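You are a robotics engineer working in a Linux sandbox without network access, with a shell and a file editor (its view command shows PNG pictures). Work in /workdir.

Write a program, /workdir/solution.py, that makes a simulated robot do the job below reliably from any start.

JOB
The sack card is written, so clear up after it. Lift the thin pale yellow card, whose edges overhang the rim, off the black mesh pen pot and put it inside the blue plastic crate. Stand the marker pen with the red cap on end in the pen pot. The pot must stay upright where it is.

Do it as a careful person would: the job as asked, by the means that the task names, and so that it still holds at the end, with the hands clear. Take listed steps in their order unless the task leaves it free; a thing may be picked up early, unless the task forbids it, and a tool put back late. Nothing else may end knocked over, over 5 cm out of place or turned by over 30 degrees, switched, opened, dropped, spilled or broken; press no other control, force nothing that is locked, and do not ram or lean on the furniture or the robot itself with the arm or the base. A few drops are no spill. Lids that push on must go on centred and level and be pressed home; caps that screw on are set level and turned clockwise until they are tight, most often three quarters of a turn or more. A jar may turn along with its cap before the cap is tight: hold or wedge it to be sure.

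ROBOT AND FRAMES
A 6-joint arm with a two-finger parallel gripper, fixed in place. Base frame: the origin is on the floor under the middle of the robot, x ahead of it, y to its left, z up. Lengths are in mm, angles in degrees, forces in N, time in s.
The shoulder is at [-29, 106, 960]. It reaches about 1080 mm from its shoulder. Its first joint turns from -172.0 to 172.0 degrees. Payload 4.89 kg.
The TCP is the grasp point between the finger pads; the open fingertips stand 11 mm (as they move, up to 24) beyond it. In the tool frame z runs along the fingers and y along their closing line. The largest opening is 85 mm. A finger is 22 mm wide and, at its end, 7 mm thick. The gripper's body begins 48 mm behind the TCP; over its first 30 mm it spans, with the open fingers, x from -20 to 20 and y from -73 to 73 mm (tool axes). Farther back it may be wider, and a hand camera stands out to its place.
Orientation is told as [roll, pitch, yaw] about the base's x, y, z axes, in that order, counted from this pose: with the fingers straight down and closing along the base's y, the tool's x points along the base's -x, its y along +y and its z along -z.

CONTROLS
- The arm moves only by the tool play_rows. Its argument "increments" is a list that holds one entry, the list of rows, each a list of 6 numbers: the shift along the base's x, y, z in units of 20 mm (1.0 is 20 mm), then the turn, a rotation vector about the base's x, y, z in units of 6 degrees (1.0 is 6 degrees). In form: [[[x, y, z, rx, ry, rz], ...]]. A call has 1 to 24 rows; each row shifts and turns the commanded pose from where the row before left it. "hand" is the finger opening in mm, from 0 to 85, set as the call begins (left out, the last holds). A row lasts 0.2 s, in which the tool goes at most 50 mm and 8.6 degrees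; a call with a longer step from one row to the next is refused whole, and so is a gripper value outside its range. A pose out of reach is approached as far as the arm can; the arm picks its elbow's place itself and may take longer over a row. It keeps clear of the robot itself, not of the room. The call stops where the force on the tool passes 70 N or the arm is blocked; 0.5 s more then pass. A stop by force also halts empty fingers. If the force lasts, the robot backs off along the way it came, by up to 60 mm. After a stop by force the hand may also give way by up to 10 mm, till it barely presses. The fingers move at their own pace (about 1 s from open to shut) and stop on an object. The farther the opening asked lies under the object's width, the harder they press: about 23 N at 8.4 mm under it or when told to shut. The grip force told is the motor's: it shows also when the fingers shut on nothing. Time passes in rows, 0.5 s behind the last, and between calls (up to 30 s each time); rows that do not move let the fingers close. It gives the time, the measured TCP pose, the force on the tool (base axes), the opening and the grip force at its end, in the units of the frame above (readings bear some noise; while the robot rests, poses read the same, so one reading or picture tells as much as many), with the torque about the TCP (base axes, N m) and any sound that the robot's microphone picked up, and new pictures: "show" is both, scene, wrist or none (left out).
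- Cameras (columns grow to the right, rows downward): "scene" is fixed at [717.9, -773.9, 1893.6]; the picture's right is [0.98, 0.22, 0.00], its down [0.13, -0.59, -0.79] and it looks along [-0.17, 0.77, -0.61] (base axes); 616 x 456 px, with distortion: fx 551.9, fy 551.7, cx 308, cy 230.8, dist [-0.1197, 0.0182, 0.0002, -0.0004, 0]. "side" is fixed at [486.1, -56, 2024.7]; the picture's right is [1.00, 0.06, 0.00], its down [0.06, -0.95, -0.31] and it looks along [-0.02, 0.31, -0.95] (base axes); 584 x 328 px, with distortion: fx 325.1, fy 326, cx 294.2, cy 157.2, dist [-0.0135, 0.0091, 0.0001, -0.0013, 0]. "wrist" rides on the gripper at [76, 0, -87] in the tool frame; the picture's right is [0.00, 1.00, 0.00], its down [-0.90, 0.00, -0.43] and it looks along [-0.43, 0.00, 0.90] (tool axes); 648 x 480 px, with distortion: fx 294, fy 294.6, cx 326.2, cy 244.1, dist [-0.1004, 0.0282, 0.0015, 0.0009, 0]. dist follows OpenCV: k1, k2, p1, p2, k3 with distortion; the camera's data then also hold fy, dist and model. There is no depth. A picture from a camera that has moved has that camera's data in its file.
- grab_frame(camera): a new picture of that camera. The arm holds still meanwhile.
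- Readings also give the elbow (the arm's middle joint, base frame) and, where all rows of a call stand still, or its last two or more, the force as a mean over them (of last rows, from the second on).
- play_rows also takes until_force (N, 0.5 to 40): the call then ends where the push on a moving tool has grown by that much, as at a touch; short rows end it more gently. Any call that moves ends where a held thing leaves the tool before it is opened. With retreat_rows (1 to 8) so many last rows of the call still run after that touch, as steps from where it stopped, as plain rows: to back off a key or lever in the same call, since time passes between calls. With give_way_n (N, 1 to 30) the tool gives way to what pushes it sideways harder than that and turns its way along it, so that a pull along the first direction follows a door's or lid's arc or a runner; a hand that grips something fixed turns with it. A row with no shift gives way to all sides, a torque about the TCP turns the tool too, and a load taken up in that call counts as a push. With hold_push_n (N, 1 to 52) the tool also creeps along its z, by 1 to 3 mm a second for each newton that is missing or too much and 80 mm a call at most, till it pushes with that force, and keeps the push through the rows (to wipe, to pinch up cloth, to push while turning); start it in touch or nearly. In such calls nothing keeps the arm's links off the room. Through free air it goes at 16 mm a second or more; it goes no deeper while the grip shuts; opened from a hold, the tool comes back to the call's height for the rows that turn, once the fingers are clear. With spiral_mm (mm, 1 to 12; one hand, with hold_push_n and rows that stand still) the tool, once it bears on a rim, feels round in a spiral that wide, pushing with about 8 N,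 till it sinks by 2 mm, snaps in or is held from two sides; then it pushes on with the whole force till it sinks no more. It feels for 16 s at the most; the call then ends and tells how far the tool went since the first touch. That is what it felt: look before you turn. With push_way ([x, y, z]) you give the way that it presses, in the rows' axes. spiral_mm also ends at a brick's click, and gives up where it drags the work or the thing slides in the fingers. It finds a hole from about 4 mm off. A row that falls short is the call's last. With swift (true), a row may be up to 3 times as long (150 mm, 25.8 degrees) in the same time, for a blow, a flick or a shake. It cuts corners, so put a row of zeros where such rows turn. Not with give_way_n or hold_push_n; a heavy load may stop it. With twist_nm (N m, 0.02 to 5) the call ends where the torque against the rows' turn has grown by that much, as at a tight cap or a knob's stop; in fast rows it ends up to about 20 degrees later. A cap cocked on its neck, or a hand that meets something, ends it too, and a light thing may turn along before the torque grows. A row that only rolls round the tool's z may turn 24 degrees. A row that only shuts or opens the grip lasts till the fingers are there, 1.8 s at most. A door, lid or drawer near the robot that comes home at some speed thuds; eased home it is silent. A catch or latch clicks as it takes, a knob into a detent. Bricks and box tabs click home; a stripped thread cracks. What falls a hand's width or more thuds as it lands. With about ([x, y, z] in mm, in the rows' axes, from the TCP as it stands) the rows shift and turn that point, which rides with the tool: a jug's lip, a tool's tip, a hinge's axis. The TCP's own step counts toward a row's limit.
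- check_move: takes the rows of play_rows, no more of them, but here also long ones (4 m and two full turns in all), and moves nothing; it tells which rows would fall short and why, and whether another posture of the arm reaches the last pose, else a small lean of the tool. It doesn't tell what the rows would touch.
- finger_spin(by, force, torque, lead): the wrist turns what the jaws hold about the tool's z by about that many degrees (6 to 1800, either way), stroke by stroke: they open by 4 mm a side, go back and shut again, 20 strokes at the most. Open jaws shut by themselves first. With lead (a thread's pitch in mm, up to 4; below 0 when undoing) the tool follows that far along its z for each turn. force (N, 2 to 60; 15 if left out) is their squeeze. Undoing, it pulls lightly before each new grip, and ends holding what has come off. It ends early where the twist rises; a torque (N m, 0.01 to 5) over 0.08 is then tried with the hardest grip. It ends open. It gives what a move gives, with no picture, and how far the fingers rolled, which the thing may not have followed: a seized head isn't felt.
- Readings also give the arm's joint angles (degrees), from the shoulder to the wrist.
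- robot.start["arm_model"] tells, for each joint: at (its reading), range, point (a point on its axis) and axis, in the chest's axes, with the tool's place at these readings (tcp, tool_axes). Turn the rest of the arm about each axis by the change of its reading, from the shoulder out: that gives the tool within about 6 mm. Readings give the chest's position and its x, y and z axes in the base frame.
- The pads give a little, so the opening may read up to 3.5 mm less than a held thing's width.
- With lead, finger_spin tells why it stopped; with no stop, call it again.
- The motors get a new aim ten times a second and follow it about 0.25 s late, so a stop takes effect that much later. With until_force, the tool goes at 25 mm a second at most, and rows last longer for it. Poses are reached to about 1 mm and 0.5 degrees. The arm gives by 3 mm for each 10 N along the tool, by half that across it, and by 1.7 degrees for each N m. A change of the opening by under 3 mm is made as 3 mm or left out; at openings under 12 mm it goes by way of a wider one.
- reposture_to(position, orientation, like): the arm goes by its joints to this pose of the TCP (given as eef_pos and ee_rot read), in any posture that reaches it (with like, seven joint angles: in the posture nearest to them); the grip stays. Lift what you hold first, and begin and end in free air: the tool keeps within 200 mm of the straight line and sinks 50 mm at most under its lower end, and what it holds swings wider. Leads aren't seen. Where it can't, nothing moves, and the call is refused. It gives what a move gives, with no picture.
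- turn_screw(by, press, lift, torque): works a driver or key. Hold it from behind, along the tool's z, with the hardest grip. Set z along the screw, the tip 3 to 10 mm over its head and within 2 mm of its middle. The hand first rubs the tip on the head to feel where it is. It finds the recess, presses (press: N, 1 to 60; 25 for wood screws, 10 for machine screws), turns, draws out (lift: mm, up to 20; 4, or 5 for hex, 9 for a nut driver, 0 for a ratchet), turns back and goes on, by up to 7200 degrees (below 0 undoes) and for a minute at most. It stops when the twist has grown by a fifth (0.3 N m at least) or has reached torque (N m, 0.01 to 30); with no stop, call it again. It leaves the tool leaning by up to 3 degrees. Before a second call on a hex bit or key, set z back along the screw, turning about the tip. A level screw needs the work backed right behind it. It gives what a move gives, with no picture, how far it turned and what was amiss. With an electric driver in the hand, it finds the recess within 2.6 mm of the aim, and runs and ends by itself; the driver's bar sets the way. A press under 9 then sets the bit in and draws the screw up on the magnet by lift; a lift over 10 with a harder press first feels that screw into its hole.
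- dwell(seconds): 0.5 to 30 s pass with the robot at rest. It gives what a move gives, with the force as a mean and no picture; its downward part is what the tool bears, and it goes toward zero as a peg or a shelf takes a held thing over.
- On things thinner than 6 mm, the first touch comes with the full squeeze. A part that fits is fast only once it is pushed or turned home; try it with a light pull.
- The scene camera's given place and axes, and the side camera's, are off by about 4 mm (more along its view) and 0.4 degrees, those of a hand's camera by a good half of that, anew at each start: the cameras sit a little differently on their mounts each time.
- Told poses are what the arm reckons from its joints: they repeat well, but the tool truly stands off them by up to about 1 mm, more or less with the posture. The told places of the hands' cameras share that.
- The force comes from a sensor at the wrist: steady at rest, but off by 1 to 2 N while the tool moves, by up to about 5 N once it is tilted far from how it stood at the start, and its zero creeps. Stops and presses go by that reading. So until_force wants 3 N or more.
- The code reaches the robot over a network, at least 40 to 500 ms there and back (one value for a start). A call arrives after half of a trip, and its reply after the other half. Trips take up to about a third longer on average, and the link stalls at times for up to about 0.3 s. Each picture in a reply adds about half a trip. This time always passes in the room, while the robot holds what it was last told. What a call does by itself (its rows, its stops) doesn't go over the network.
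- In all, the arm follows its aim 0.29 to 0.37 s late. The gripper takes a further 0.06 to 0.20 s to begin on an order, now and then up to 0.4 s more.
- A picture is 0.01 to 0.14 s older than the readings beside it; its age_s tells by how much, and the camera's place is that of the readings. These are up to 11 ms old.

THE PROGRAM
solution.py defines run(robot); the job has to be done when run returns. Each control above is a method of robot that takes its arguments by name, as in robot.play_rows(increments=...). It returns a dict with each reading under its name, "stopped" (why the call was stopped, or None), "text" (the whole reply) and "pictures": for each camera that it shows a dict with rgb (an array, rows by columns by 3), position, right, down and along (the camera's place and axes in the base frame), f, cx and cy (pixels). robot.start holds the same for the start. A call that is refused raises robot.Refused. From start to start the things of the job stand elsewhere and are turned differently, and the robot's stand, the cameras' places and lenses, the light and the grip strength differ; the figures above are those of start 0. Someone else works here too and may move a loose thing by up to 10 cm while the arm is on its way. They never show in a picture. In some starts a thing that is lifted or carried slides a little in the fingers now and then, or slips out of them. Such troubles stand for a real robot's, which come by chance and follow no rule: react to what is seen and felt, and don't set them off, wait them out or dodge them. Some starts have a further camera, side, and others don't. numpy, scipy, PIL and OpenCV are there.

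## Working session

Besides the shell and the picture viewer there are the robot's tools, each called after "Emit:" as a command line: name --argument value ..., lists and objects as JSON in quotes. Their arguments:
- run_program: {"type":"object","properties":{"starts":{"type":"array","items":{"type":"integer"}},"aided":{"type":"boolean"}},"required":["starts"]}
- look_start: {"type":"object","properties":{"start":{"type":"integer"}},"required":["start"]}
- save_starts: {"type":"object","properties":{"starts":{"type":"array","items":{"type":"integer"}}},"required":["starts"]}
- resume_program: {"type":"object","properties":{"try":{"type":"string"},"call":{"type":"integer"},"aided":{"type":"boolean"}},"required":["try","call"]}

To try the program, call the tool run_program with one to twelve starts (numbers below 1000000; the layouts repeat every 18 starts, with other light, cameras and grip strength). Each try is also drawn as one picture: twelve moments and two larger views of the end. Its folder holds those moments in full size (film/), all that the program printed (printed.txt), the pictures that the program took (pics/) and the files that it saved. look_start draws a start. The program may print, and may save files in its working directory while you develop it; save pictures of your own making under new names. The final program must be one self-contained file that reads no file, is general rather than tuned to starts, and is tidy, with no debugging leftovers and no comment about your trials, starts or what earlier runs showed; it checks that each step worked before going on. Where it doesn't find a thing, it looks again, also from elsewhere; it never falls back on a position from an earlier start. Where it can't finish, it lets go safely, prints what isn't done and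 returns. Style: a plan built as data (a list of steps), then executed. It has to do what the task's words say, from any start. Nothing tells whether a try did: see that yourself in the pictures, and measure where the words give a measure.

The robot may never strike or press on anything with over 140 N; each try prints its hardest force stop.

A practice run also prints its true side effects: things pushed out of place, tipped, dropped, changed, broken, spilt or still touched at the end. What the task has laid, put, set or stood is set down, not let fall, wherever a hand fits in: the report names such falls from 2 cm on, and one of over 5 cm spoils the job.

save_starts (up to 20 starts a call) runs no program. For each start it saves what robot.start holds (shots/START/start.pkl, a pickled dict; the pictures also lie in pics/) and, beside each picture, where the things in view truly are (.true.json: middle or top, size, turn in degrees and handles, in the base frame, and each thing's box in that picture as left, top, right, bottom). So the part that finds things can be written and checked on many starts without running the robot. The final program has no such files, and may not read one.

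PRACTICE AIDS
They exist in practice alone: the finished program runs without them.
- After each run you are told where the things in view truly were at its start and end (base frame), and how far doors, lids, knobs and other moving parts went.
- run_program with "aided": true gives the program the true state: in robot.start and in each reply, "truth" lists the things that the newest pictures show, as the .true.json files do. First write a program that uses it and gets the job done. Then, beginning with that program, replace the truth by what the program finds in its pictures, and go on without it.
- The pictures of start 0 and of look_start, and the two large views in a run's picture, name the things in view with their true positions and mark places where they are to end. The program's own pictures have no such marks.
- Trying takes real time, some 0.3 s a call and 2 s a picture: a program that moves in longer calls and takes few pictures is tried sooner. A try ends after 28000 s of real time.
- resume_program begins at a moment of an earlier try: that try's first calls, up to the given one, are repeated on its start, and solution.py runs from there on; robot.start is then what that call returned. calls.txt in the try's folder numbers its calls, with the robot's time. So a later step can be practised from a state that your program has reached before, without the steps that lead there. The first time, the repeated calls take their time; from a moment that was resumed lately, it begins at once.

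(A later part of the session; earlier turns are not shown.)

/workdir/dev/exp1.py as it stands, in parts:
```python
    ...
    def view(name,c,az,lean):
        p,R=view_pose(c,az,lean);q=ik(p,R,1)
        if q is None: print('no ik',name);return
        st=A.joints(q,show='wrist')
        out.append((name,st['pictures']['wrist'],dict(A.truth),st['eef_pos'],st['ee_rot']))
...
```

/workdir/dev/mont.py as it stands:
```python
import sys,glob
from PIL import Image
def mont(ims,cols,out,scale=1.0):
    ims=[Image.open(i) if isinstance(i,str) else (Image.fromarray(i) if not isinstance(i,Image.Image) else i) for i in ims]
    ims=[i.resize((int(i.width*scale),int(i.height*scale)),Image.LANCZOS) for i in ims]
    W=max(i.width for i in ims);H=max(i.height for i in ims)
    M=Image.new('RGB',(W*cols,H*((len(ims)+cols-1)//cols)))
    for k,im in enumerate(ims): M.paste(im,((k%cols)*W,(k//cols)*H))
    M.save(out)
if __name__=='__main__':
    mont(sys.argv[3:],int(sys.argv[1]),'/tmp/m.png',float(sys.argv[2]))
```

Emit:
run_program --starts '[27,28,29,30,31,32,33,34,35]' --aided true

```text
start 27: the program ran to its end; ended at 19 s after 8 calls; force stops 0; side effects: none; picture: runs/005_start27/film.png
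truly, at the start (base frame, mm): sack card middle [551.0, 160.0, 978.0], turned 57.0 degrees; plastic crate middle [685.0, 573.0, 965.0], turned 4.0 degrees; marker pen middle [687.0, -67.0, 889.0], turned 74.0 degrees; pen pot middle [551.0, 160.0, 929.0], turned 57.0 degrees; cardboard box front flap middle [792.0, 100.0, 1087.0], turned to 6.0 degrees (shut -90.0, open 60.0); cardboard box right flap middle [878.0, -16.0, 1083.0], turned to 5.0 degrees (shut -90.0, open 60.0); label roll middle [598.0, -193.0, 932.0], turned 0.0 degrees
truly, at the end (base frame, mm): sack card middle [551.0, 160.0, 978.0], turned 57.0 degrees; plastic crate middle [685.0, 573.0, 965.0], turned 4.0 degrees; marker pen middle [687.0, -67.0, 889.0], turned 74.0 degrees; pen pot middle [551.0, 160.0, 929.0], turned 57.0 degrees; cardboard box right flap middle [878.0, -16.0, 1083.0], turned to 5.0 degrees (shut -90.0, open 60.0); cardboard box front flap middle [792.0, 100.0, 1087.0], turned to 6.0 degrees (shut -90.0, open 60.0); label roll middle [598.0, -193.0, 932.0], turned 0.0 degrees; cardboard box back flap middle [963.0, 100.0, 1088.0], turned to 4.0 degrees (shut -90.0, open 60.0); spray bottle trigger middle [998.0, -183.0, 1105.0], turned to -0.0 degrees (shut 0.0, open 20.0); cardboard box middle [878.0, 100.0, 961.0], turned -90.0 degrees; cardboard box left flap middle [878.0, 217.0, 1083.0], turned to 7.0 degrees (shut -90.0, open 60.0); sponge middle [828.0, -220.0, 896.0]; label roll middle [648.0, -303.0, 932.0], turned 0.0 degrees; spray bottle middle [998.0, -220.0, 1015.0], turned -90.0 degrees
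truly, parts that move: cardboard box front flap turns from -90 (shut) to 60 (open) degrees: 6 at the start, 6 to 6 on the way, 6 at the end; cardboard box right flap turns from -90 (shut) to 60 (open) degrees: 5 at the start, 5 to 5 on the way, 5 at the end; cardboard box left flap turns from -90 (shut) to 60 (open) degrees: 7 at the start, 7 to 7 on the way, 7 at the end; cardboard box back flap turns from -90 (shut) to 60 (open) degrees: 4 at the start, 4 to 4 on the way, 4 at the end; spray bottle trigger turns from 0 (shut) to 20 (open) degrees: -0 at the start, -0 to -0 on the way, -0 at the end

start 28: the program ran to its end; ended at 18 s after 8 calls; force stops 0; side effects: none; picture: runs/005_start28/film.png
truly, at the start (base frame, mm): sack card middle [572.0, 202.0, 978.0], turned -95.0 degrees; plastic crate middle [565.0, 545.0, 965.0], turned -108.0 degrees; marker pen middle [601.0, -27.0, 889.0], turned -149.0 degrees; pen pot middle [572.0, 202.0, 929.0], turned -95.0 degrees; cardboard box front flap middle [692.0, 100.0, 1087.0], turned to 6.0 degrees (shut -90.0, open 60.0); label roll middle [532.0, -150.0, 932.0], turned 0.0 degrees
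truly, at the end (base frame, mm): sack card middle [572.0, 202.0, 978.0], turned -95.0 degrees; plastic crate middle [565.0, 545.0, 965.0], turned -108.0 degrees; marker pen middle [601.0, -27.0, 889.0], turned -149.0 degrees; pen pot middle [572.0, 202.0, 929.0], turned -95.0 degrees; cardboard box front flap middle [692.0, 100.0, 1087.0], turned to 6.0 degrees (shut -90.0, open 60.0); cardboard box right flap middle [778.0, -16.0, 1083.0], turned to 5.0 degrees (shut -90.0, open 60.0); label roll middle [532.0, -150.0, 932.0], turned 0.0 degrees; cardboard box back flap middle [863.0, 100.0, 1088.0], turned to 4.0 degrees (shut -90.0, open 60.0); cardboard box left flap middle [778.0, 217.0, 1083.0], turned to 7.0 degrees (shut -90.0, open 60.0); cardboard box middle [778.0, 100.0, 961.0], turned -90.0 degrees; spray bottle trigger middle [898.0, -183.0, 1105.0], turned to -0.0 degrees (shut 0.0, open 20.0); label roll middle [582.0, -260.0, 932.0], turned 0.0 degrees; sponge middle [728.0, -220.0, 896.0]; spray bottle middle [898.0, -220.0, 1015.0], turned -90.0 degrees
truly, parts that move: cardboard box front flap turns from -90 (shut) to 60 (open) degrees: 6 at the start, 6 to 6 on the way, 6 at the end; cardboard box right flap turns from -90 (shut) to 60 (open) degrees: 5 at the start, 5 to 5 on the way, 5 at the end; cardboard box left flap turns from -90 (shut) to 60 (open) degrees: 7 at the start, 7 to 7 on the way, 7 at the end; cardboard box back flap turns from -90 (shut) to 60 (open) degrees: 4 at the start, 4 to 4 on the way, 4 at the end; left supplies bench drawer slides from 0 (shut) to 385 (open) mm: 0 at the start, 0 to 0 on the way, 0 at the end; spray bottle trigger turns from 0 (shut) to 20 (open) degrees: -0 at the start, -0 to -0 on the way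, -0 at the end

start 29: the program ran to its end; ended at 18 s after 8 calls; force stops 0; side effects: none; picture: runs/005_start29/film.png
truly, at the start (base frame, mm): sack card middle [614.0, 29.0, 978.0], turned 106.0 degrees; plastic crate middle [808.0, 664.0, 965.0], turned -12.0 degrees; marker pen middle [458.0, 61.0, 889.0], turned 84.0 degrees; pen pot middle [614.0, 29.0, 929.0], turned 106.0 degrees; label roll middle [499.0, -150.0, 932.0], turned 0.0 degrees
truly, at the end (base frame, mm): sack card middle [614.0, 29.0, 978.0], turned 106.0 degrees; plastic crate middle [808.0, 664.0, 965.0], turned -12.0 degrees; marker pen middle [458.0, 61.0, 889.0], turned 84.0 degrees; pen pot middle [614.0, 29.0, 929.0], turned 106.0 degrees; cardboard box front flap middle [742.0, 100.0, 1087.0], turned to 6.0 degrees (shut -90.0, open 60.0); label roll middle [499.0, -150.0, 932.0], turned 0.0 degrees; cardboard box right flap middle [828.0, -16.0, 1083.0], turned to 5.0 degrees (shut -90.0, open 60.0); cardboard box left flap middle [828.0, 217.0, 1083.0], turned to 7.0 degrees (shut -90.0, open 60.0); label roll middle [549.0, -260.0, 932.0], turned 0.0 degrees; cardboard box middle [828.0, 100.0, 961.0], turned -90.0 degrees
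truly, parts that move: cardboard box front flap turns from -90 (shut) to 60 (open) degrees: 6 at the start, 6 to 6 on the way, 6 at the end; cardboard box right flap turns from -90 (shut) to 60 (open) degrees: 5 at the start, 5 to 5 on the way, 5 at the end; cardboard box left flap turns from -90 (shut) to 60 (open) degrees: 7 at the start, 7 to 7 on the way, 7 at the end; cardboard box back flap turns from -90 (shut) to 60 (open) degrees: 4 at the start, 4 to 4 on the way, 4 at the end; spray bottle trigger turns from 0 (shut) to 20 (open) degrees: -0 at the start, -0 to -0 on the way, -0 at the end

start 30: the program ran to its end; ended at 20 s after 8 calls; force stops 0; side effects: none; picture: runs/005_start30/film.png
truly, at the start (base frame, mm): sack card middle [534.0, 244.0, 978.0], turned 169.0 degrees; plastic crate middle [648.0, 696.0, 965.0], turned -158.0 degrees; marker pen middle [644.0, 27.0, 889.0], turned 174.0 degrees; pen pot middle [534.0, 244.0, 929.0], turned 169.0 degrees
truly, at the end (base frame, mm): sack card middle [534.0, 244.0, 978.0], turned 169.0 degrees; plastic crate middle [648.0, 696.0, 965.0], turned -158.0 degrees; marker pen middle [644.0, 27.0, 889.0], turned 174.0 degrees; pen pot middle [534.0, 244.0, 929.0], turned 169.0 degrees; cardboard box front flap middle [742.0, 150.0, 1087.0], turned to 6.0 degrees (shut -90.0, open 60.0); cardboard box right flap middle [828.0, 34.0, 1083.0], turned to 5.0 degrees (shut -90.0, open 60.0); cardboard box back flap middle [913.0, 150.0, 1088.0], turned to 4.0 degrees (shut -90.0, open 60.0); cardboard box left flap middle [828.0, 267.0, 1083.0], turned to 7.0 degrees (shut -90.0, open 60.0); cardboard box middle [828.0, 150.0, 961.0], turned -90.0 degrees; label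 roll middle [548.0, -169.0, 932.0], turned 0.0 degrees; spray bottle trigger middle [948.0, -133.0, 1105.0], turned to -0.0 degrees (shut 0.0, open 20.0); sponge middle [778.0, -170.0, 896.0]; label roll middle [598.0, -279.0, 932.0], turned 0.0 degrees; spray bottle middle [948.0, -170.0, 1015.0], turned -90.0 degrees
truly, parts that move: cardboard box front flap turns from -90 (shut) to 60 (open) degrees: 6 at the start, 6 to 6 on the way, 6 at the end; cardboard box right flap turns from -90 (shut) to 60 (open) degrees: 5 at the start, 5 to 5 on the way, 5 at the end; cardboard box left flap turns from -90 (shut) to 60 (open) degrees: 7 at the start, 7 to 7 on the way, 7 at the end; cardboard box back flap turns from -90 (shut) to 60 (open) degrees: 4 at the start, 4 to 4 on the way, 4 at the end; spray bottle trigger turns from 0 (shut) to 20 (open) degrees: -0 at the start, -0 to -0 on the way, -0 at the end

start 31: the program ran to its end; ended at 20 s after 8 calls; force stops 0; side effects: none; picture: runs/005_start31/film.png
truly, at the start (base frame, mm): sack card middle [618.0, 133.0, 978.0], turned 91.0 degrees; plastic crate middle [610.0, 652.0, 965.0], turned 117.0 degrees; marker pen middle [507.0, 275.0, 889.0], turned -6.0 degrees; pen pot middle [618.0, 133.0, 929.0], turned 91.0 degrees; cardboard box front flap middle [692.0, 150.0, 1087.0], turned to 6.0 degrees (shut -90.0, open 60.0); cardboard box left flap middle [778.0, 267.0, 1083.0], turned to 7.0 degrees (shut -90.0, open 60.0); cardboard box right flap middle [778.0, 34.0, 1083.0], turned to 5.0 degrees (shut -90.0, open 60.0); label roll middle [498.0, -60.0, 932.0], turned 0.0 degrees; cardboard box back flap middle [863.0, 150.0, 1088.0], turned to 4.0 degrees (shut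 -90.0, open 60.0); cardboard box middle [778.0, 150.0, 961.0], turned -90.0 degrees
truly, at the end (base frame, mm): sack card middle [618.0, 133.0, 978.0], turned 91.0 degrees; plastic crate middle [610.0, 652.0, 965.0], turned 117.0 degrees; marker pen middle [507.0, 275.0, 889.0], turned -6.0 degrees; pen pot middle [618.0, 133.0, 929.0], turned 91.0 degrees; cardboard box front flap middle [692.0, 150.0, 1087.0], turned to 6.0 degrees (shut -90.0, open 60.0); cardboard box left flap middle [778.0, 267.0, 1083.0], turned to 7.0 degrees (shut -90.0, open 60.0); cardboard box right flap middle [778.0, 34.0, 1083.0], turned to 5.0 degrees (shut -90.0, open 60.0); cardboard box back flap middle [863.0, 150.0, 1088.0], turned to 4.0 degrees (shut -90.0, open 60.0); cardboard box middle [778.0, 150.0, 961.0], turned -90.0 degrees; label roll middle [498.0, -60.0, 932.0], turned 0.0 degrees
truly, parts that move: cardboard box front flap turns from -90 (shut) to 60 (open) degrees: 6 at the start, 6 to 6 on the way, 6 at the end; cardboard box left flap turns from -90 (shut) to 60 (open) degrees: 7 at the start, 7 to 7 on the way, 7 at the end; cardboard box right flap turns from -90 (shut) to 60 (open) degrees: 5 at the start, 5 to 5 on the way, 5 at the end; cardboard box back flap turns from -90 (shut) to 60 (open) degrees: 4 at the start, 4 to 4 on the way, 4 at the end; spray bottle trigger turns from 0 (shut) to 20 (open) degrees: -0 at the start, -0 to -0 on the way, -0 at the end

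start 32: the program ran to its end; ended at 17 s after 8 calls; force stops 0; side effects: none; picture: runs/005_start32/film.png
truly, at the start (base frame, mm): sack card middle [549.0, 372.0, 978.0], turned 178.0 degrees; plastic crate middle [774.0, 669.0, 965.0], turned -6.0 degrees; marker pen middle [612.0, 179.0, 889.0], turned -54.0 degrees; pen pot middle [549.0, 372.0, 929.0], turned 178.0 degrees
truly, at the end (base frame, mm): sack card middle [549.0, 372.0, 978.0], turned 178.0 degrees; plastic crate middle [774.0, 669.0, 965.0], turned -6.0 degrees; marker pen middle [612.0, 179.0, 889.0], turned -54.0 degrees; pen pot middle [549.0, 372.0, 929.0], turned 178.0 degrees; cardboard box front flap middle [792.0, 100.0, 1087.0], turned to 6.0 degrees (shut -90.0, open 60.0); cardboard box left flap middle [878.0, 217.0, 1083.0], turned to 7.0 degrees (shut -90.0, open 60.0); cardboard box right flap middle [878.0, -16.0, 1083.0], turned to 5.0 degrees (shut -90.0, open 60.0); label roll middle [598.0, -72.0, 932.0], turned 0.0 degrees; cardboard box back flap middle [963.0, 100.0, 1088.0], turned to 4.0 degrees (shut -90.0, open 60.0); cardboard box middle [878.0, 100.0, 961.0], turned -90.0 degrees; label roll middle [648.0, -182.0, 932.0], turned 0.0 degrees
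truly, parts that move: cardboard box front flap turns from -90 (shut) to 60 (open) degrees: 6 at the start, 6 to 6 on the way, 6 at the end; cardboard box left flap turns from -90 (shut) to 60 (open) degrees: 7 at the start, 7 to 7 on the way, 7 at the end; cardboard box right flap turns from -90 (shut) to 60 (open) degrees: 5 at the start, 5 to 5 on the way, 5 at the end; cardboard box back flap turns from -90 (shut) to 60 (open) degrees: 4 at the start, 4 to 4 on the way, 4 at the end

start 33: the program ran to its end; ended at 18 s after 8 calls; force stops 0; side effects: none; picture: runs/005_start33/film.png
truly, at the start (base frame, mm): sack card middle [484.0, 142.0, 978.0], turned 66.0 degrees; plastic crate middle [567.0, 551.0, 965.0], turned -121.0 degrees; marker pen middle [596.0, 62.0, 889.0], turned -116.0 degrees; pen pot middle [484.0, 142.0, 929.0], turned 66.0 degrees; label roll middle [498.0, -187.0, 932.0], turned 0.0 degrees; cardboard box front flap middle [692.0, 150.0, 1087.0], turned to 6.0 degrees (shut -90.0, open 60.0); cardboard box right flap middle [778.0, 34.0, 1083.0], turned to 5.0 degrees (shut -90.0, open 60.0); label roll middle [548.0, -297.0, 932.0], turned 0.0 degrees
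truly, at the end (base frame, mm): sack card middle [484.0, 142.0, 978.0], turned 66.0 degrees; plastic crate middle [567.0, 551.0, 965.0], turned -121.0 degrees; marker pen middle [596.0, 62.0, 889.0], turned -116.0 degrees; pen pot middle [484.0, 142.0, 929.0], turned 66.0 degrees; cardboard box front flap middle [692.0, 150.0, 1087.0], turned to 6.0 degrees (shut -90.0, open 60.0); cardboard box right flap middle [778.0, 34.0, 1083.0], turned to 5.0 degrees (shut -90.0, open 60.0); cardboard box left flap middle [778.0, 267.0, 1083.0], turned to 7.0 degrees (shut -90.0, open 60.0); cardboard box back flap middle [863.0, 150.0, 1088.0], turned to 4.0 degrees (shut -90.0, open 60.0); cardboard box middle [778.0, 150.0, 961.0], turned -90.0 degrees; label roll middle [498.0, -187.0, 932.0], turned 0.0 degrees; sponge middle [728.0, -170.0, 896.0]; spray bottle middle [898.0, -170.0, 1015.0], turned -90.0 degrees; label roll middle [548.0, -297.0, 932.0], turned 0.0 degrees
truly, parts that move: cardboard box front flap turns from -90 (shut) to 60 (open) degrees: 6 at the start, 6 to 6 on the way, 6 at the end; cardboard box right flap turns from -90 (shut) to 60 (open) degrees: 5 at the start, 5 to 5 on the way, 5 at the end; cardboard box left flap turns from -90 (shut) to 60 (open) degrees: 7 at the start, 7 to 7 on the way, 7 at the end; cardboard box back flap turns from -90 (shut) to 60 (open) degrees: 4 at the start, 4 to 4 on the way, 4 at the end

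start 34: the program ran to its end; ended at 22 s after 8 calls; force stops 0; side effects: none; picture: runs/005_start34/film.png
truly, at the start (base frame, mm): sack card middle [525.0, 303.0, 978.0], turned 21.0 degrees; plastic crate middle [654.0, 594.0, 965.0], turned 86.0 degrees; marker pen middle [567.0, 144.0, 889.0], turned 82.0 degrees; pen pot middle [525.0, 303.0, 929.0], turned 21.0 degrees
truly, at the end (base frame, mm): sack card middle [525.0, 303.0, 978.0], turned 21.0 degrees; plastic crate middle [654.0, 594.0, 965.0], turned 86.0 degrees; marker pen middle [567.0, 144.0, 889.0], turned 82.0 degrees; pen pot middle [525.0, 303.0, 929.0], turned 21.0 degrees; cardboard box front flap middle [692.0, 150.0, 1087.0], turned to 6.0 degrees (shut -90.0, open 60.0); cardboard box right flap middle [778.0, 34.0, 1083.0], turned to 5.0 degrees (shut -90.0, open 60.0); cardboard box left flap middle [778.0, 267.0, 1083.0], turned to 7.0 degrees (shut -90.0, open 60.0); cardboard box back flap middle [863.0, 150.0, 1088.0], turned to 4.0 degrees (shut -90.0, open 60.0); cardboard box middle [778.0, 150.0, 961.0], turned -90.0 degrees; label roll middle [545.0, -100.0, 932.0], turned 0.0 degrees; spray bottle trigger middle [898.0, -133.0, 1105.0], turned to -0.0 degrees (shut 0.0, open 20.0); label roll middle [595.0, -210.0, 932.0], turned 0.0 degrees; sponge middle [728.0, -170.0, 896.0]
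truly, parts that move: cardboard box right flap turns from -90 (shut) to 60 (open) degrees: 5 at the start, 5 to 5 on the way, 5 at the end; cardboard box front flap turns from -90 (shut) to 60 (open) degrees: 6 at the start, 6 to 6 on the way, 6 at the end; cardboard box left flap turns from -90 (shut) to 60 (open) degrees: 7 at the start, 7 to 7 on the way, 7 at the end; cardboard box back flap turns from -90 (shut) to 60 (open) degrees: 4 at the start, 4 to 4 on the way, 4 at the end; spray bottle trigger turns from 0 (shut) to 20 (open) degrees: -0 at the start, -0 to -0 on the way, -0 at the end

start 35: the program ran to its end; ended at 19 s after 8 calls; force stops 0; side effects: none; picture: runs/005_start35/film.png
truly, at the start (base frame, mm): sack card middle [626.0, -64.0, 978.0], turned 26.0 degrees; plastic crate middle [589.0, 521.0, 965.0], turned 80.0 degrees; marker pen middle [476.0, -71.0, 889.0], turned 24.0 degrees; pen pot middle [626.0, -64.0, 929.0], turned 26.0 degrees
truly, at the end (base frame, mm): sack card middle [626.0, -64.0, 978.0], turned 26.0 degrees; plastic crate middle [589.0, 521.0, 965.0], turned 80.0 degrees; marker pen middle [476.0, -71.0, 889.0], turned 24.0 degrees; pen pot middle [626.0, -64.0, 929.0], turned 26.0 degrees; cardboard box front flap middle [742.0, 50.0, 1087.0], turned to 6.0 degrees (shut -90.0, open 60.0); label roll middle [548.0, -239.0, 932.0], turned 0.0 degrees; cardboard box right flap middle [828.0, -66.0, 1083.0], turned to 5.0 degrees (shut -90.0, open 60.0); label roll middle [598.0, -349.0, 932.0], turned 0.0 degrees; cardboard box left flap middle [828.0, 167.0, 1083.0], turned to 7.0 degrees (shut -90.0, open 60.0); cardboard box middle [828.0, 50.0, 961.0], turned -90.0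 degrees; cardboard box back flap middle [913.0, 50.0, 1088.0], turned to 4.0 degrees (shut -90.0, open 60.0)
truly, parts that move: cardboard box front flap turns from -90 (shut) to 60 (open) degrees: 6 at the start, 6 to 6 on the way, 6 at the end; cardboard box right flap turns from -90 (shut) to 60 (open) degrees: 5 at the start, 5 to 5 on the way, 5 at the end; cardboard box left flap turns from -90 (shut) to 60 (open) degrees: 7 at the start, 7 to 7 on the way, 7 at the end; cardboard box back flap turns from -90 (shut) to 60 (open) degrees: 4 at the start, 4 to 4 on the way, 4 at the end; spray bottle trigger turns from 0 (shut) to 20 (open) degrees: -0 at the start, -0 to -0 on the way, -0 at the end
```

```bash
cd /workdir; python3 - <<'EOF'
import pickle,glob,sys
sys.path.insert(0,'dev')
from mont import mont
ims=[]
for s in range(18,36):
    st,v=pickle.load(open(glob.glob(f'runs/*_start{s}/views.pkl')[0],'rb'))
    print(s,list(st['pictures']),[n for n,*_ in v][3:], v[0][1]['f'],v[0][1]['dist'][:2],v[0][1]['cx'],v[0][1]['cy'])
    ims.append(v[2][1]['rgb'][:330])
mont(ims,3,'/tmp/m.png',0.75)
EOF
```

```text
18 ['scene', 'wrist', 'side'] ['survey', 'crate', 'card', 'card', 'marker'] 294.0 [-0.1004  0.0282] 326.2 244.1
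19 ['scene', 'wrist', 'side'] ['survey', 'crate', 'card', 'card', 'marker'] 294.0 [-0.1004  0.0282] 326.2 244.1
20 ['scene', 'wrist', 'side'] ['survey', 'crate', 'card', 'card', 'marker'] 294.0 [-0.1004  0.0282] 326.2 244.1
21 ['scene', 'wrist', 'side'] ['survey', 'crate', 'card', 'card', 'marker'] 294.0 [-0.1004  0.0282] 326.2 244.1
22 ['scene', 'wrist', 'side'] ['survey', 'crate', 'card', 'card', 'marker'] 294.0 [-0.1004  0.0282] 326.2 244.1
23 ['scene', 'wrist', 'side'] ['survey', 'crate', 'card', 'card', 'marker'] 294.0 [-0.1004  0.0282] 326.2 244.1
24 ['scene', 'wrist', 'side'] ['survey', 'crate', 'card', 'card', 'marker'] 294.0 [-0.1004  0.0282] 326.2 244.1
25 ['scene', 'wrist', 'side'] ['survey', 'crate', 'card', 'card', 'marker'] 294.0 [-0.1004  0.0282] 326.2 244.1
26 ['scene', 'wrist', 'side'] ['survey', 'crate', 'card', 'card', 'marker'] 294.0 [-0.1004  0.0282] 326.2 244.1
27 ['scene', 'wrist', 'side'] ['survey', 'crate', 'card', 'card', 'marker'] 294.0 [-0.1004  0.0282] 326.2 244.1
28 ['scene', 'wrist', 'side'] ['survey', 'crate', 'card', 'card', 'marker'] 294.0 [-0.1004  0.0282] 326.2 244.1
29 ['scene', 'wrist', 'side'] ['survey', 'crate', 'card', 'card', 'marker'] 294.0 [-0.1004  0.0282] 326.2 244.1
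30 ['scene', 'wrist', 'side'] ['survey', 'crate', 'card', 'card', 'marker'] 294.0 [-0.1004  0.0282] 326.2 244.1
31 ['scene', 'wrist', 'side'] ['survey', 'crate', 'card', 'card', 'marker'] 294.0 [-0.1004  0.0282] 326.2 244.1
32 ['scene', 'wrist', 'side'] ['survey', 'crate', 'card', 'card', 'marker'] 294.0 [-0.1004  0.0282] 326.2 244.1
33 ['scene', 'wrist', 'side'] ['survey', 'crate', 'card', 'card', 'marker'] 294.0 [-0.1004  0.0282] 326.2 244.1
34 ['scene', 'wrist', 'side'] ['survey', 'crate', 'card', 'card', 'marker'] 294.0 [-0.1004  0.0282] 326.2 244.1
35 ['scene', 'wrist', 'side'] ['survey', 'crate', 'card', 'card', 'marker'] 294.0 [-0.1004  0.0282] 326.2 244.1
```

View /tmp/m.png

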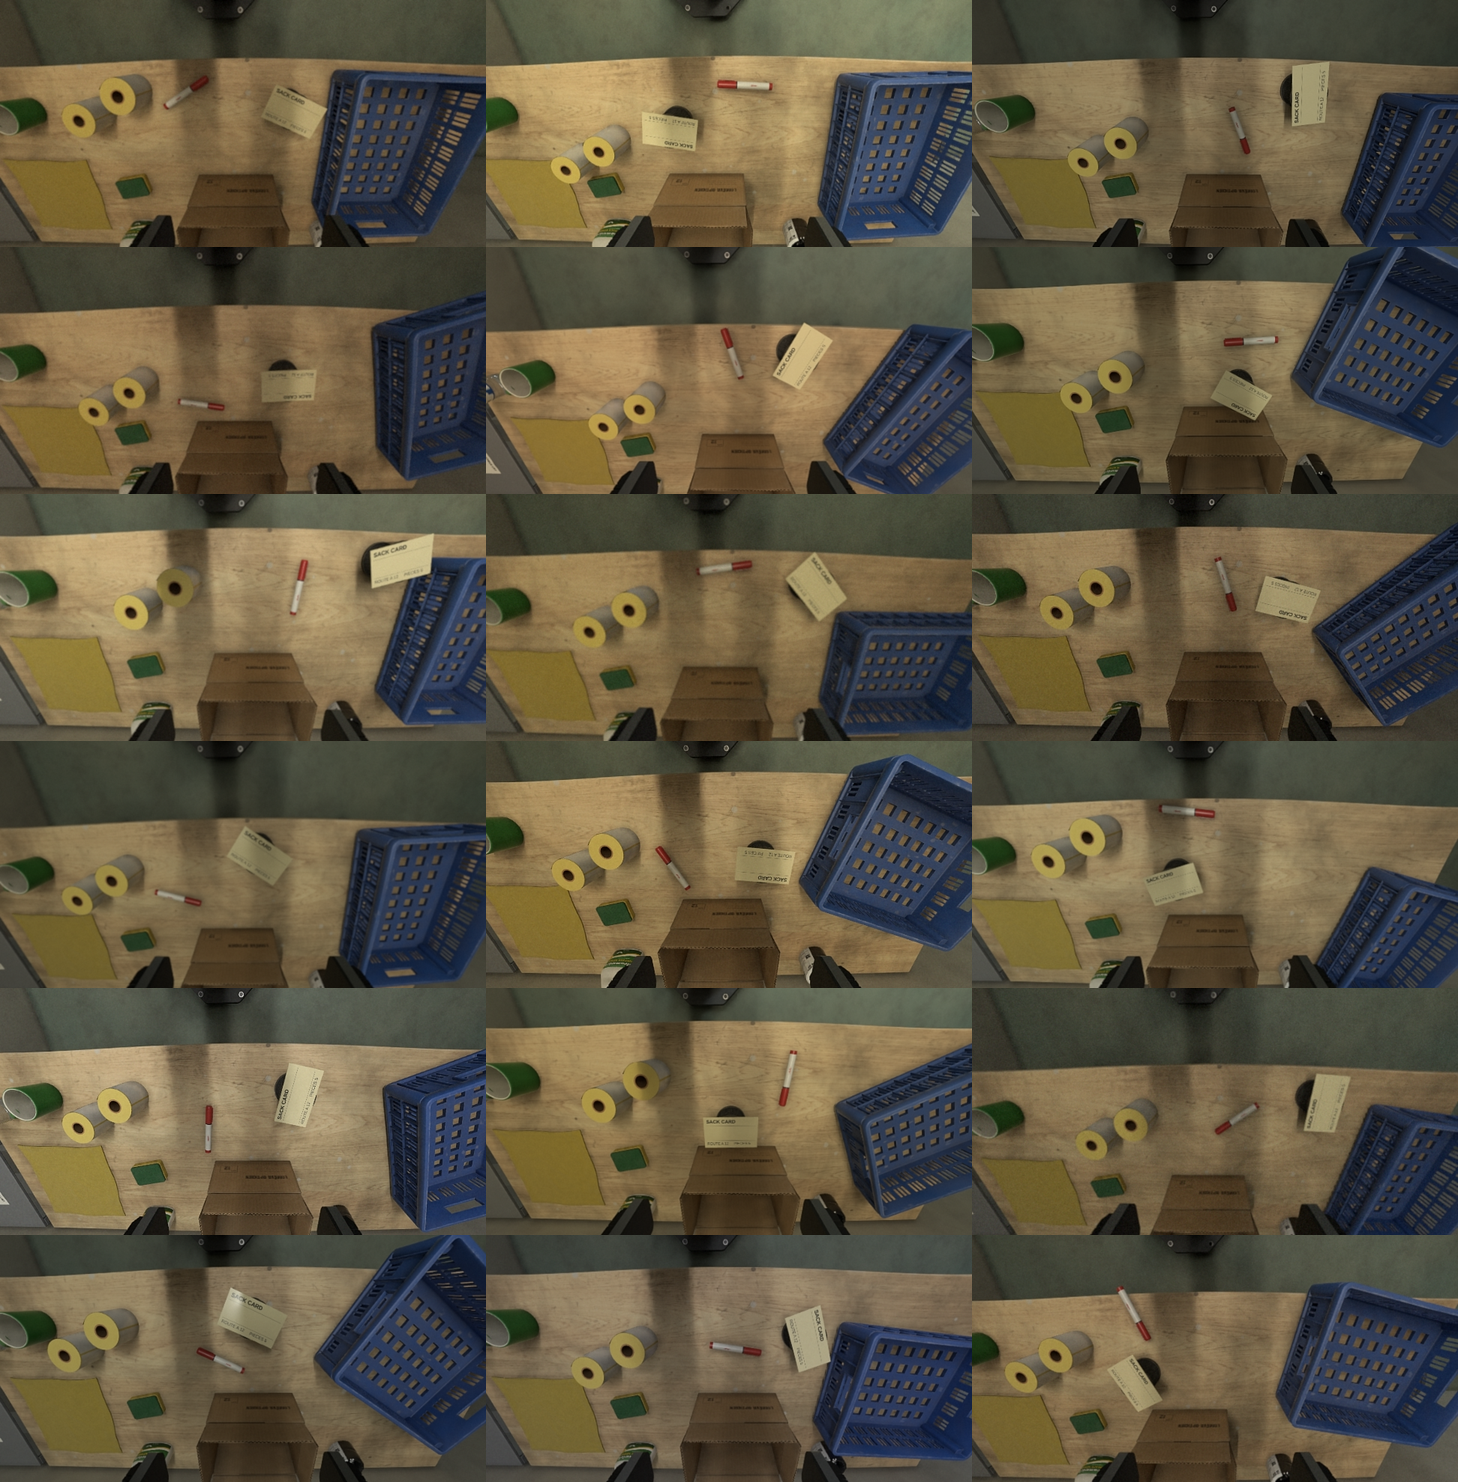

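```bash
cd /workdir/dev; cat > data.py <<'EOF'
import pickle,glob,numpy as np
def load(s):
    st,v=pickle.load(open(glob.glob(f'/workdir/runs/00[45]_start{s}/views.pkl')[0],'rb'))
    T=v[-1][2]
    return st,v,T
EOF
cat > v_cam.py <<'EOF'
import numpy as np, cv2
from scipy import ndimage, optimize
UP=np.array([0,0,1.])
class View:
    """One picture with its camera: maps between the base frame and pixels."""

    def __init__(self, picture, on_hand=True):
        self.rgb = np.asarray(picture["rgb"], np.float32)
        self.position = np.asarray(picture["position"], float)
        self.axes = np.array([picture["right"], picture["down"], picture["along"]], float)
        self.focal = np.array([picture["f"], picture.get("fy", picture["f"])], float)
        self.middle = np.array([picture["cx"], picture["cy"]], float)
        self.dist = np.asarray(picture.get("dist", np.zeros(5)), float)
        self.free = np.ones(self.rgb.shape[:2], np.float32)
        if on_hand:
            self.free[self.hand_mask()] = 0

    def hand_mask(self):
        dark = cv2.GaussianBlur(self.rgb.max(2), (0, 0), 1.5) < 62
        dark[:278] = False
        labels, _ = ndimage.label(dark)
        hand = np.isin(labels, np.setdiff1d(labels[-1], [0]))
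        return ndimage.binary_dilation(ndimage.binary_closing(hand, iterations=4) | hand, iterations=4)

    def project(self, points):
        local = (np.asarray(points, float) - self.position) @ self.axes.T
        depth = local[..., 2]
        x, y = (local[..., i] / np.maximum(depth, 1e-6) for i in (0, 1))
        k1, k2, p1, p2, k3 = self.dist
        r2 = np.minimum(x * x + y * y, 9.0)
        gain = 1 + r2 * (k1 + r2 * (k2 + r2 * k3))
        u = x * gain + 2 * p1 * x * y + p2 * (r2 + 2 * x * x)
        v = y * gain + 2 * p2 * x * y + p1 * (r2 + 2 * y * y)
        pixels = np.stack([u, v], -1) * self.focal + self.middle
        pixels[(depth < 20) | (r2 > 3.0)] = -1e4
        return pixels

    def sample(self, image, points):
        """The image's values at these points, and whether each is in plain view."""
        pixels = self.project(points).astype(np.float32)
        shape = pixels.shape[:-1]
        pixels = pixels.reshape(-1, shape[-1], 2)
        values = cv2.remap(image, pixels, None, cv2.INTER_LINEAR, borderMode=cv2.BORDER_REPLICATE)
        seen = cv2.remap(self.free, pixels, None, cv2.INTER_LINEAR) > 0.99
        return values.reshape(shape + image.shape[2:]), seen.reshape(shape)

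def plane_grid(low, high, z, step):
    x, y = np.meshgrid(np.arange(low[0], high[0], step), np.arange(low[1], high[1], step), indexing="ij")
    return np.stack([x, y, np.full_like(x, z, float)], -1).astype(float)
EOF
cat > t_stereo.py <<'EOF'
from v_cam import *
from data import load
from mont import mont
import time
def stereo(a,b,z0=880.,step=2.0):
    g=plane_grid((300,-900),(1250,1300),z0,step)
    ims=[];ok=[]
    for v in (a,b):
        L=np.log(v.rgb+8)
        f=cv2.GaussianBlur(L,(0,0),0.8);f=f-cv2.GaussianBlur(L,(0,0),12)*0.8
        im,s=v.sample(f,g);im=im-np.median(im[s],axis=0)
        ims.append(np.clip(128+im*160,0,255).astype(np.uint8)*s[...,None].astype(np.uint8));ok.append(s)
    m=cv2.StereoSGBM_create(minDisparity=-48,numDisparities=128,blockSize=7,P1=8*3*49,P2=48*3*49,disp12MaxDiff=1,preFilterCap=63,uniquenessRatio=12,speckleWindowSize=80,speckleRange=1,mode=cv2.STEREO_SGBM_MODE_SGBM_3WAY)
    d=m.compute(ims[0],ims[1])/16.
    i,j=np.indices(d.shape);j2=np.clip(np.round(j-d).astype(int),0,d.shape[1]-1)
    good=(d>=-48)&ndimage.binary_erosion(ok[0],iterations=4)&ndimage.binary_erosion(ok[1],iterations=4)[i,j2]
    B=b.position[1]-a.position[1];t=B/(B+d*step)
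    P=a.position+(g-a.position)*t[...,None]
    return P,good,ims
if __name__=='__main__':
  out=[]
  for s in range(18,36):
    st,v,T=load(s);V=[View(x[1]) for x in v[:4]];t0=time.time()
    H=[];zs=[]
    for a,b in zip(V,V[1:]):
        P,good,ims=stereo(a,b);P=P[good]
        z=P[:,2];z=z[abs(z-880)<15];zs.append(np.median(z))
        h=np.zeros((80,160));ij=((P[:,:2]-[300,-600])/10).astype(int);k=(ij>=0).all(1)&(ij<[80,160]).all(1)
        np.maximum.at(h,tuple(ij[k].T),P[k,2]);H.append(h)
    print(s,np.round(zs,1),round(time.time()-t0,2))
    if s%3==2:
      for h in H: out.append(cv2.resize(cv2.applyColorMap(np.clip((h-850)/350*255,0,255).astype(np.uint8),cv2.COLORMAP_TURBO)[...,::-1],None,fx=3,fy=3,interpolation=cv2.INTER_NEAREST))
  mont(out,3,'/tmp/m.png')
EOF
python3 t_stereo.py
```

```text
18 [873.1 880.6 881.1] 0.8
19 [871.  877.7 886.2] 0.75
20 [879.4 880.  880. ] 0.71
21 [870.3 873.6 881.1] 0.73
22 [872.1 880.  880. ] 0.75
23 [879.4 881.1 877.7] 0.7
24 [872.1 879.4 880. ] 0.69
25 [874.8 874.3 880. ] 0.72
26 [872.  879.4 880. ] 0.75
27 [878.9 880.6 880. ] 0.81
28 [871.4 882.2 882.3] 0.73
29 [873.1 876.  879.4] 0.8
30 [877.7 881.1 880. ] 0.81
31 [872.1 879.4 880. ] 0.83
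32 [880.  883.4 883.4] 0.81
33 [880.6 880.6 880. ] 0.75
34 [879.4 878.9 883.4] 0.76
35 [874.3 887.8 882.3] 0.76
```

View /tmp/m.png

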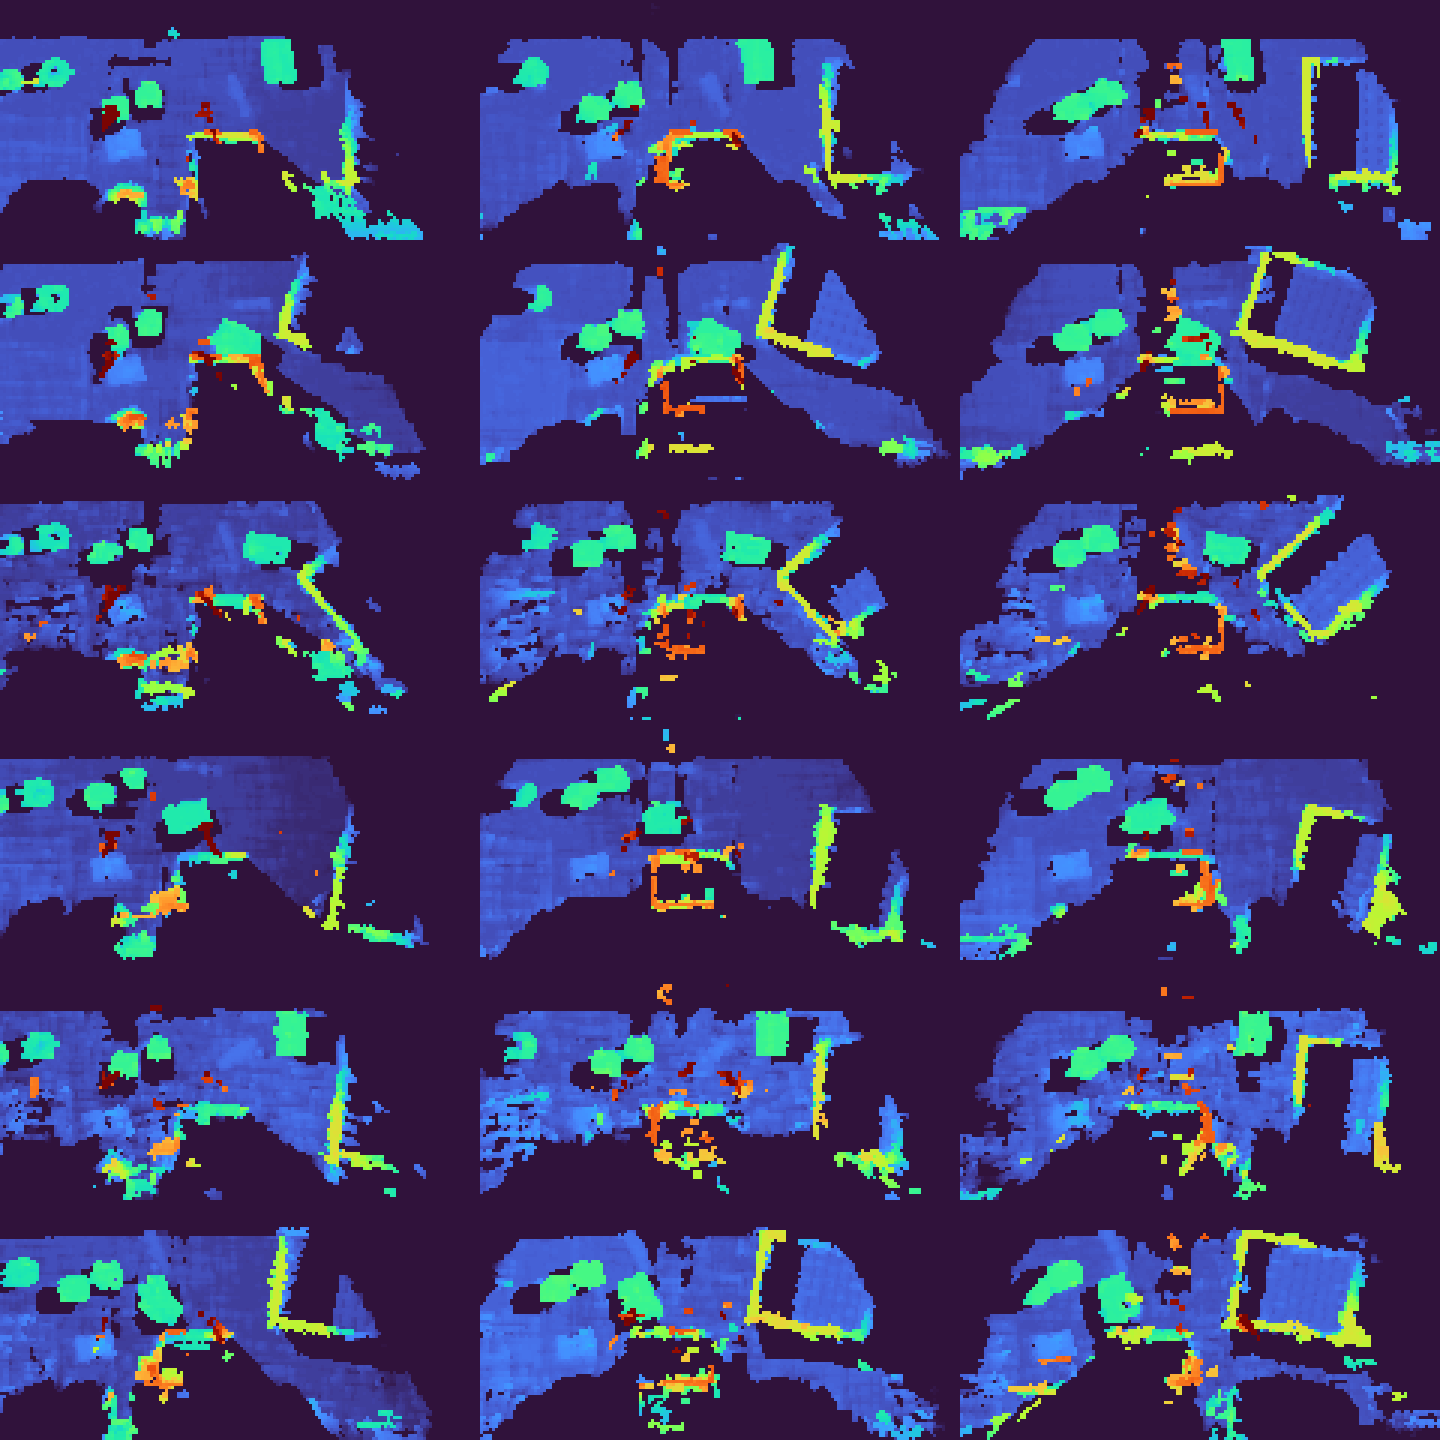

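```bash
cd /workdir/dev; cat > t_col.py <<'EOF'
from v_cam import *
from data import load
np.set_printoptions(precision=2,suppress=True,linewidth=200)
def feat(rgb):
    L=np.log(rgb+6);return np.stack([L[...,1]-L[...,0],L[...,2]-L[...,1],L[...,1]],-1)
def box(t,a,b,z):
    y=np.radians(t['yaw']);u=np.array([np.cos(y),np.sin(y),0]);w=np.cross(UP,u)
    i,j=np.meshgrid(np.linspace(*a,30),np.linspace(*b,20));c=np.array(t['centre']);c[2]=z
    return c+i[...,None]*u+j[...,None]*w
for s in range(18,36):
    st,v,T=load(s);V=View(v[2][1]);F=feat(V.rgb)
    def med(P):
        f,ok=V.sample(F,P);return np.median(f[ok],0)
    wood=med(plane_grid((470,-100),(690,300),880,5))
    print(s,'wood',wood,'card',med(box(T['sack card'],(-55,55),(-30,30),978))-wood,'cap',med(box(T['marker pen'],(25,60),(-4,4),893))-wood,'barrel',med(box(T['marker pen'],(-50,10),(-4,4),893))-wood,'crate',med(box(T['plastic crate'],(-100,100),(-100,100),1000))-wood)
EOF
python3 t_col.py; python3 - <<'EOF'
import sys;sys.path.insert(0,'/workdir/dev')
from v_cam import *
from data import load
from mont import mont
out=[]
for s in [18,22,27,33]:
    st,v,T=load(s);V=View(v[5][1]);L=np.log(cv2.GaussianBlur(V.rgb,(0,0),1)+6);f=L[...,1]-L[...,0]
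    out.append(np.clip((f+0.3)*600,0,255).astype(np.uint8)[:300])
for s in [18,30]:
    st,v,T=load(s);V=View(v[7][1]);t=T['marker pen'];y=np.radians(t['yaw']);u=np.array([np.cos(y),np.sin(y),0]);w=np.cross(UP,u)
    i,j=np.meshgrid(np.arange(-81,81,.25),np.arange(-37,38,.25));P=np.array(t['centre'])+i[...,None]*u+j[...,None]*w
    im=V.sample(V.rgb,P)[0].astype(np.uint8);im[:20,4::40]=255;im[148,::8]=0;out.append(im)
mont(out,2,'/tmp/m.png')
EOF
```

```text
18 wood [-0.19 -0.38  4.72] card [0.08 0.01 0.18] cap [-0.74  0.11 -1.19] barrel [0.11 0.19 0.03] crate [ 0.32  0.64 -0.61]
19 wood [-0.16 -0.38  4.99] card [0.07 0.01 0.14] cap [-0.61  0.17 -0.63] barrel [0.11 0.2  0.24] crate [ 0.35  0.67 -0.61]
20 wood [-0.14 -0.31  4.63] card [0.09 0.02 0.43] cap [-0.89  0.09 -1.17] barrel [0.1  0.18 0.09] crate [ 0.35  0.65 -0.66]
21 wood [-0.2  -0.36  4.67] card [0.08 0.01 0.14] cap [-0.6   0.12 -0.84] barrel [0.1  0.17 0.15] crate [ 0.35  0.66 -0.71]
22 wood [-0.21 -0.36  4.78] card [0.09 0.02 0.45] cap [-0.73  0.15 -0.86] barrel [0.11 0.18 0.15] crate [ 0.32  0.62 -0.58]
23 wood [-0.13 -0.33  4.68] card [ 0.07 -0.    0.12] cap [-0.62  0.16 -0.76] barrel [0.11 0.2  0.38] crate [ 0.34  0.65 -0.57]
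24 wood [-0.14 -0.32  4.87] card [0.08 0.03 0.42] cap [-0.65  0.18 -0.55] barrel [0.11 0.2  0.4 ] crate [ 0.33  0.64 -0.58]
25 wood [-0.18 -0.39  4.65] card [0.09 0.02 0.44] cap [-0.61  0.18 -0.7 ] barrel [0.11 0.19 0.33] crate [ 0.34  0.66 -0.68]
26 wood [-0.17 -0.33  4.57] card [0.08 0.02 0.45] cap [-0.81  0.08 -1.07] barrel [0.11 0.19 0.24] crate [ 0.32  0.64 -0.62]
27 wood [-0.14 -0.33  4.72] card [0.08 0.01 0.09] cap [-0.54  0.16 -0.69] barrel [0.1  0.19 0.29] crate [ 0.36  0.68 -0.64]
28 wood [-0.17 -0.38  4.81] card [0.07 0.01 0.13] cap [-0.68  0.14 -0.86] barrel [0.1  0.17 0.05] crate [ 0.33  0.66 -0.54]
29 wood [-0.13 -0.3   4.8 ] card [0.08 0.01 0.16] cap [-0.53  0.18 -0.53] barrel [ 0.11  0.18 -0.1 ] crate [ 0.36  0.66 -0.75]
30 wood [-0.13 -0.26  4.88] card [0.08 0.03 0.37] cap [-0.86  0.12 -1.11] barrel [0.1  0.19 0.14] crate [ 0.35  0.67 -0.66]
31 wood [-0.16 -0.37  4.76] card [0.06 0.   0.1 ] cap [-0.8   0.13 -0.8 ] barrel [0.11 0.21 0.42] crate [ 0.32  0.63 -0.61]
32 wood [-0.16 -0.32  4.62] card [0.09 0.02 0.42] cap [-0.76  0.14 -0.91] barrel [0.11 0.19 0.16] crate [ 0.38  0.68 -0.68]
33 wood [-0.12 -0.27  4.64] card [0.08 0.   0.24] cap [-0.52  0.18 -0.71] barrel [0.1  0.18 0.29] crate [ 0.34  0.65 -0.54]
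34 wood [-0.13 -0.22  4.66] card [0.08 0.02 0.47] cap [-0.74  0.15 -0.88] barrel [0.11 0.18 0.29] crate [ 0.36  0.67 -0.59]
35 wood [-0.16 -0.31  4.69] card [0.08 0.01 0.36] cap [-0.65  0.17 -0.65] barrel [0.12 0.21 0.43] crate [ 0.35  0.66 -0.51]
```

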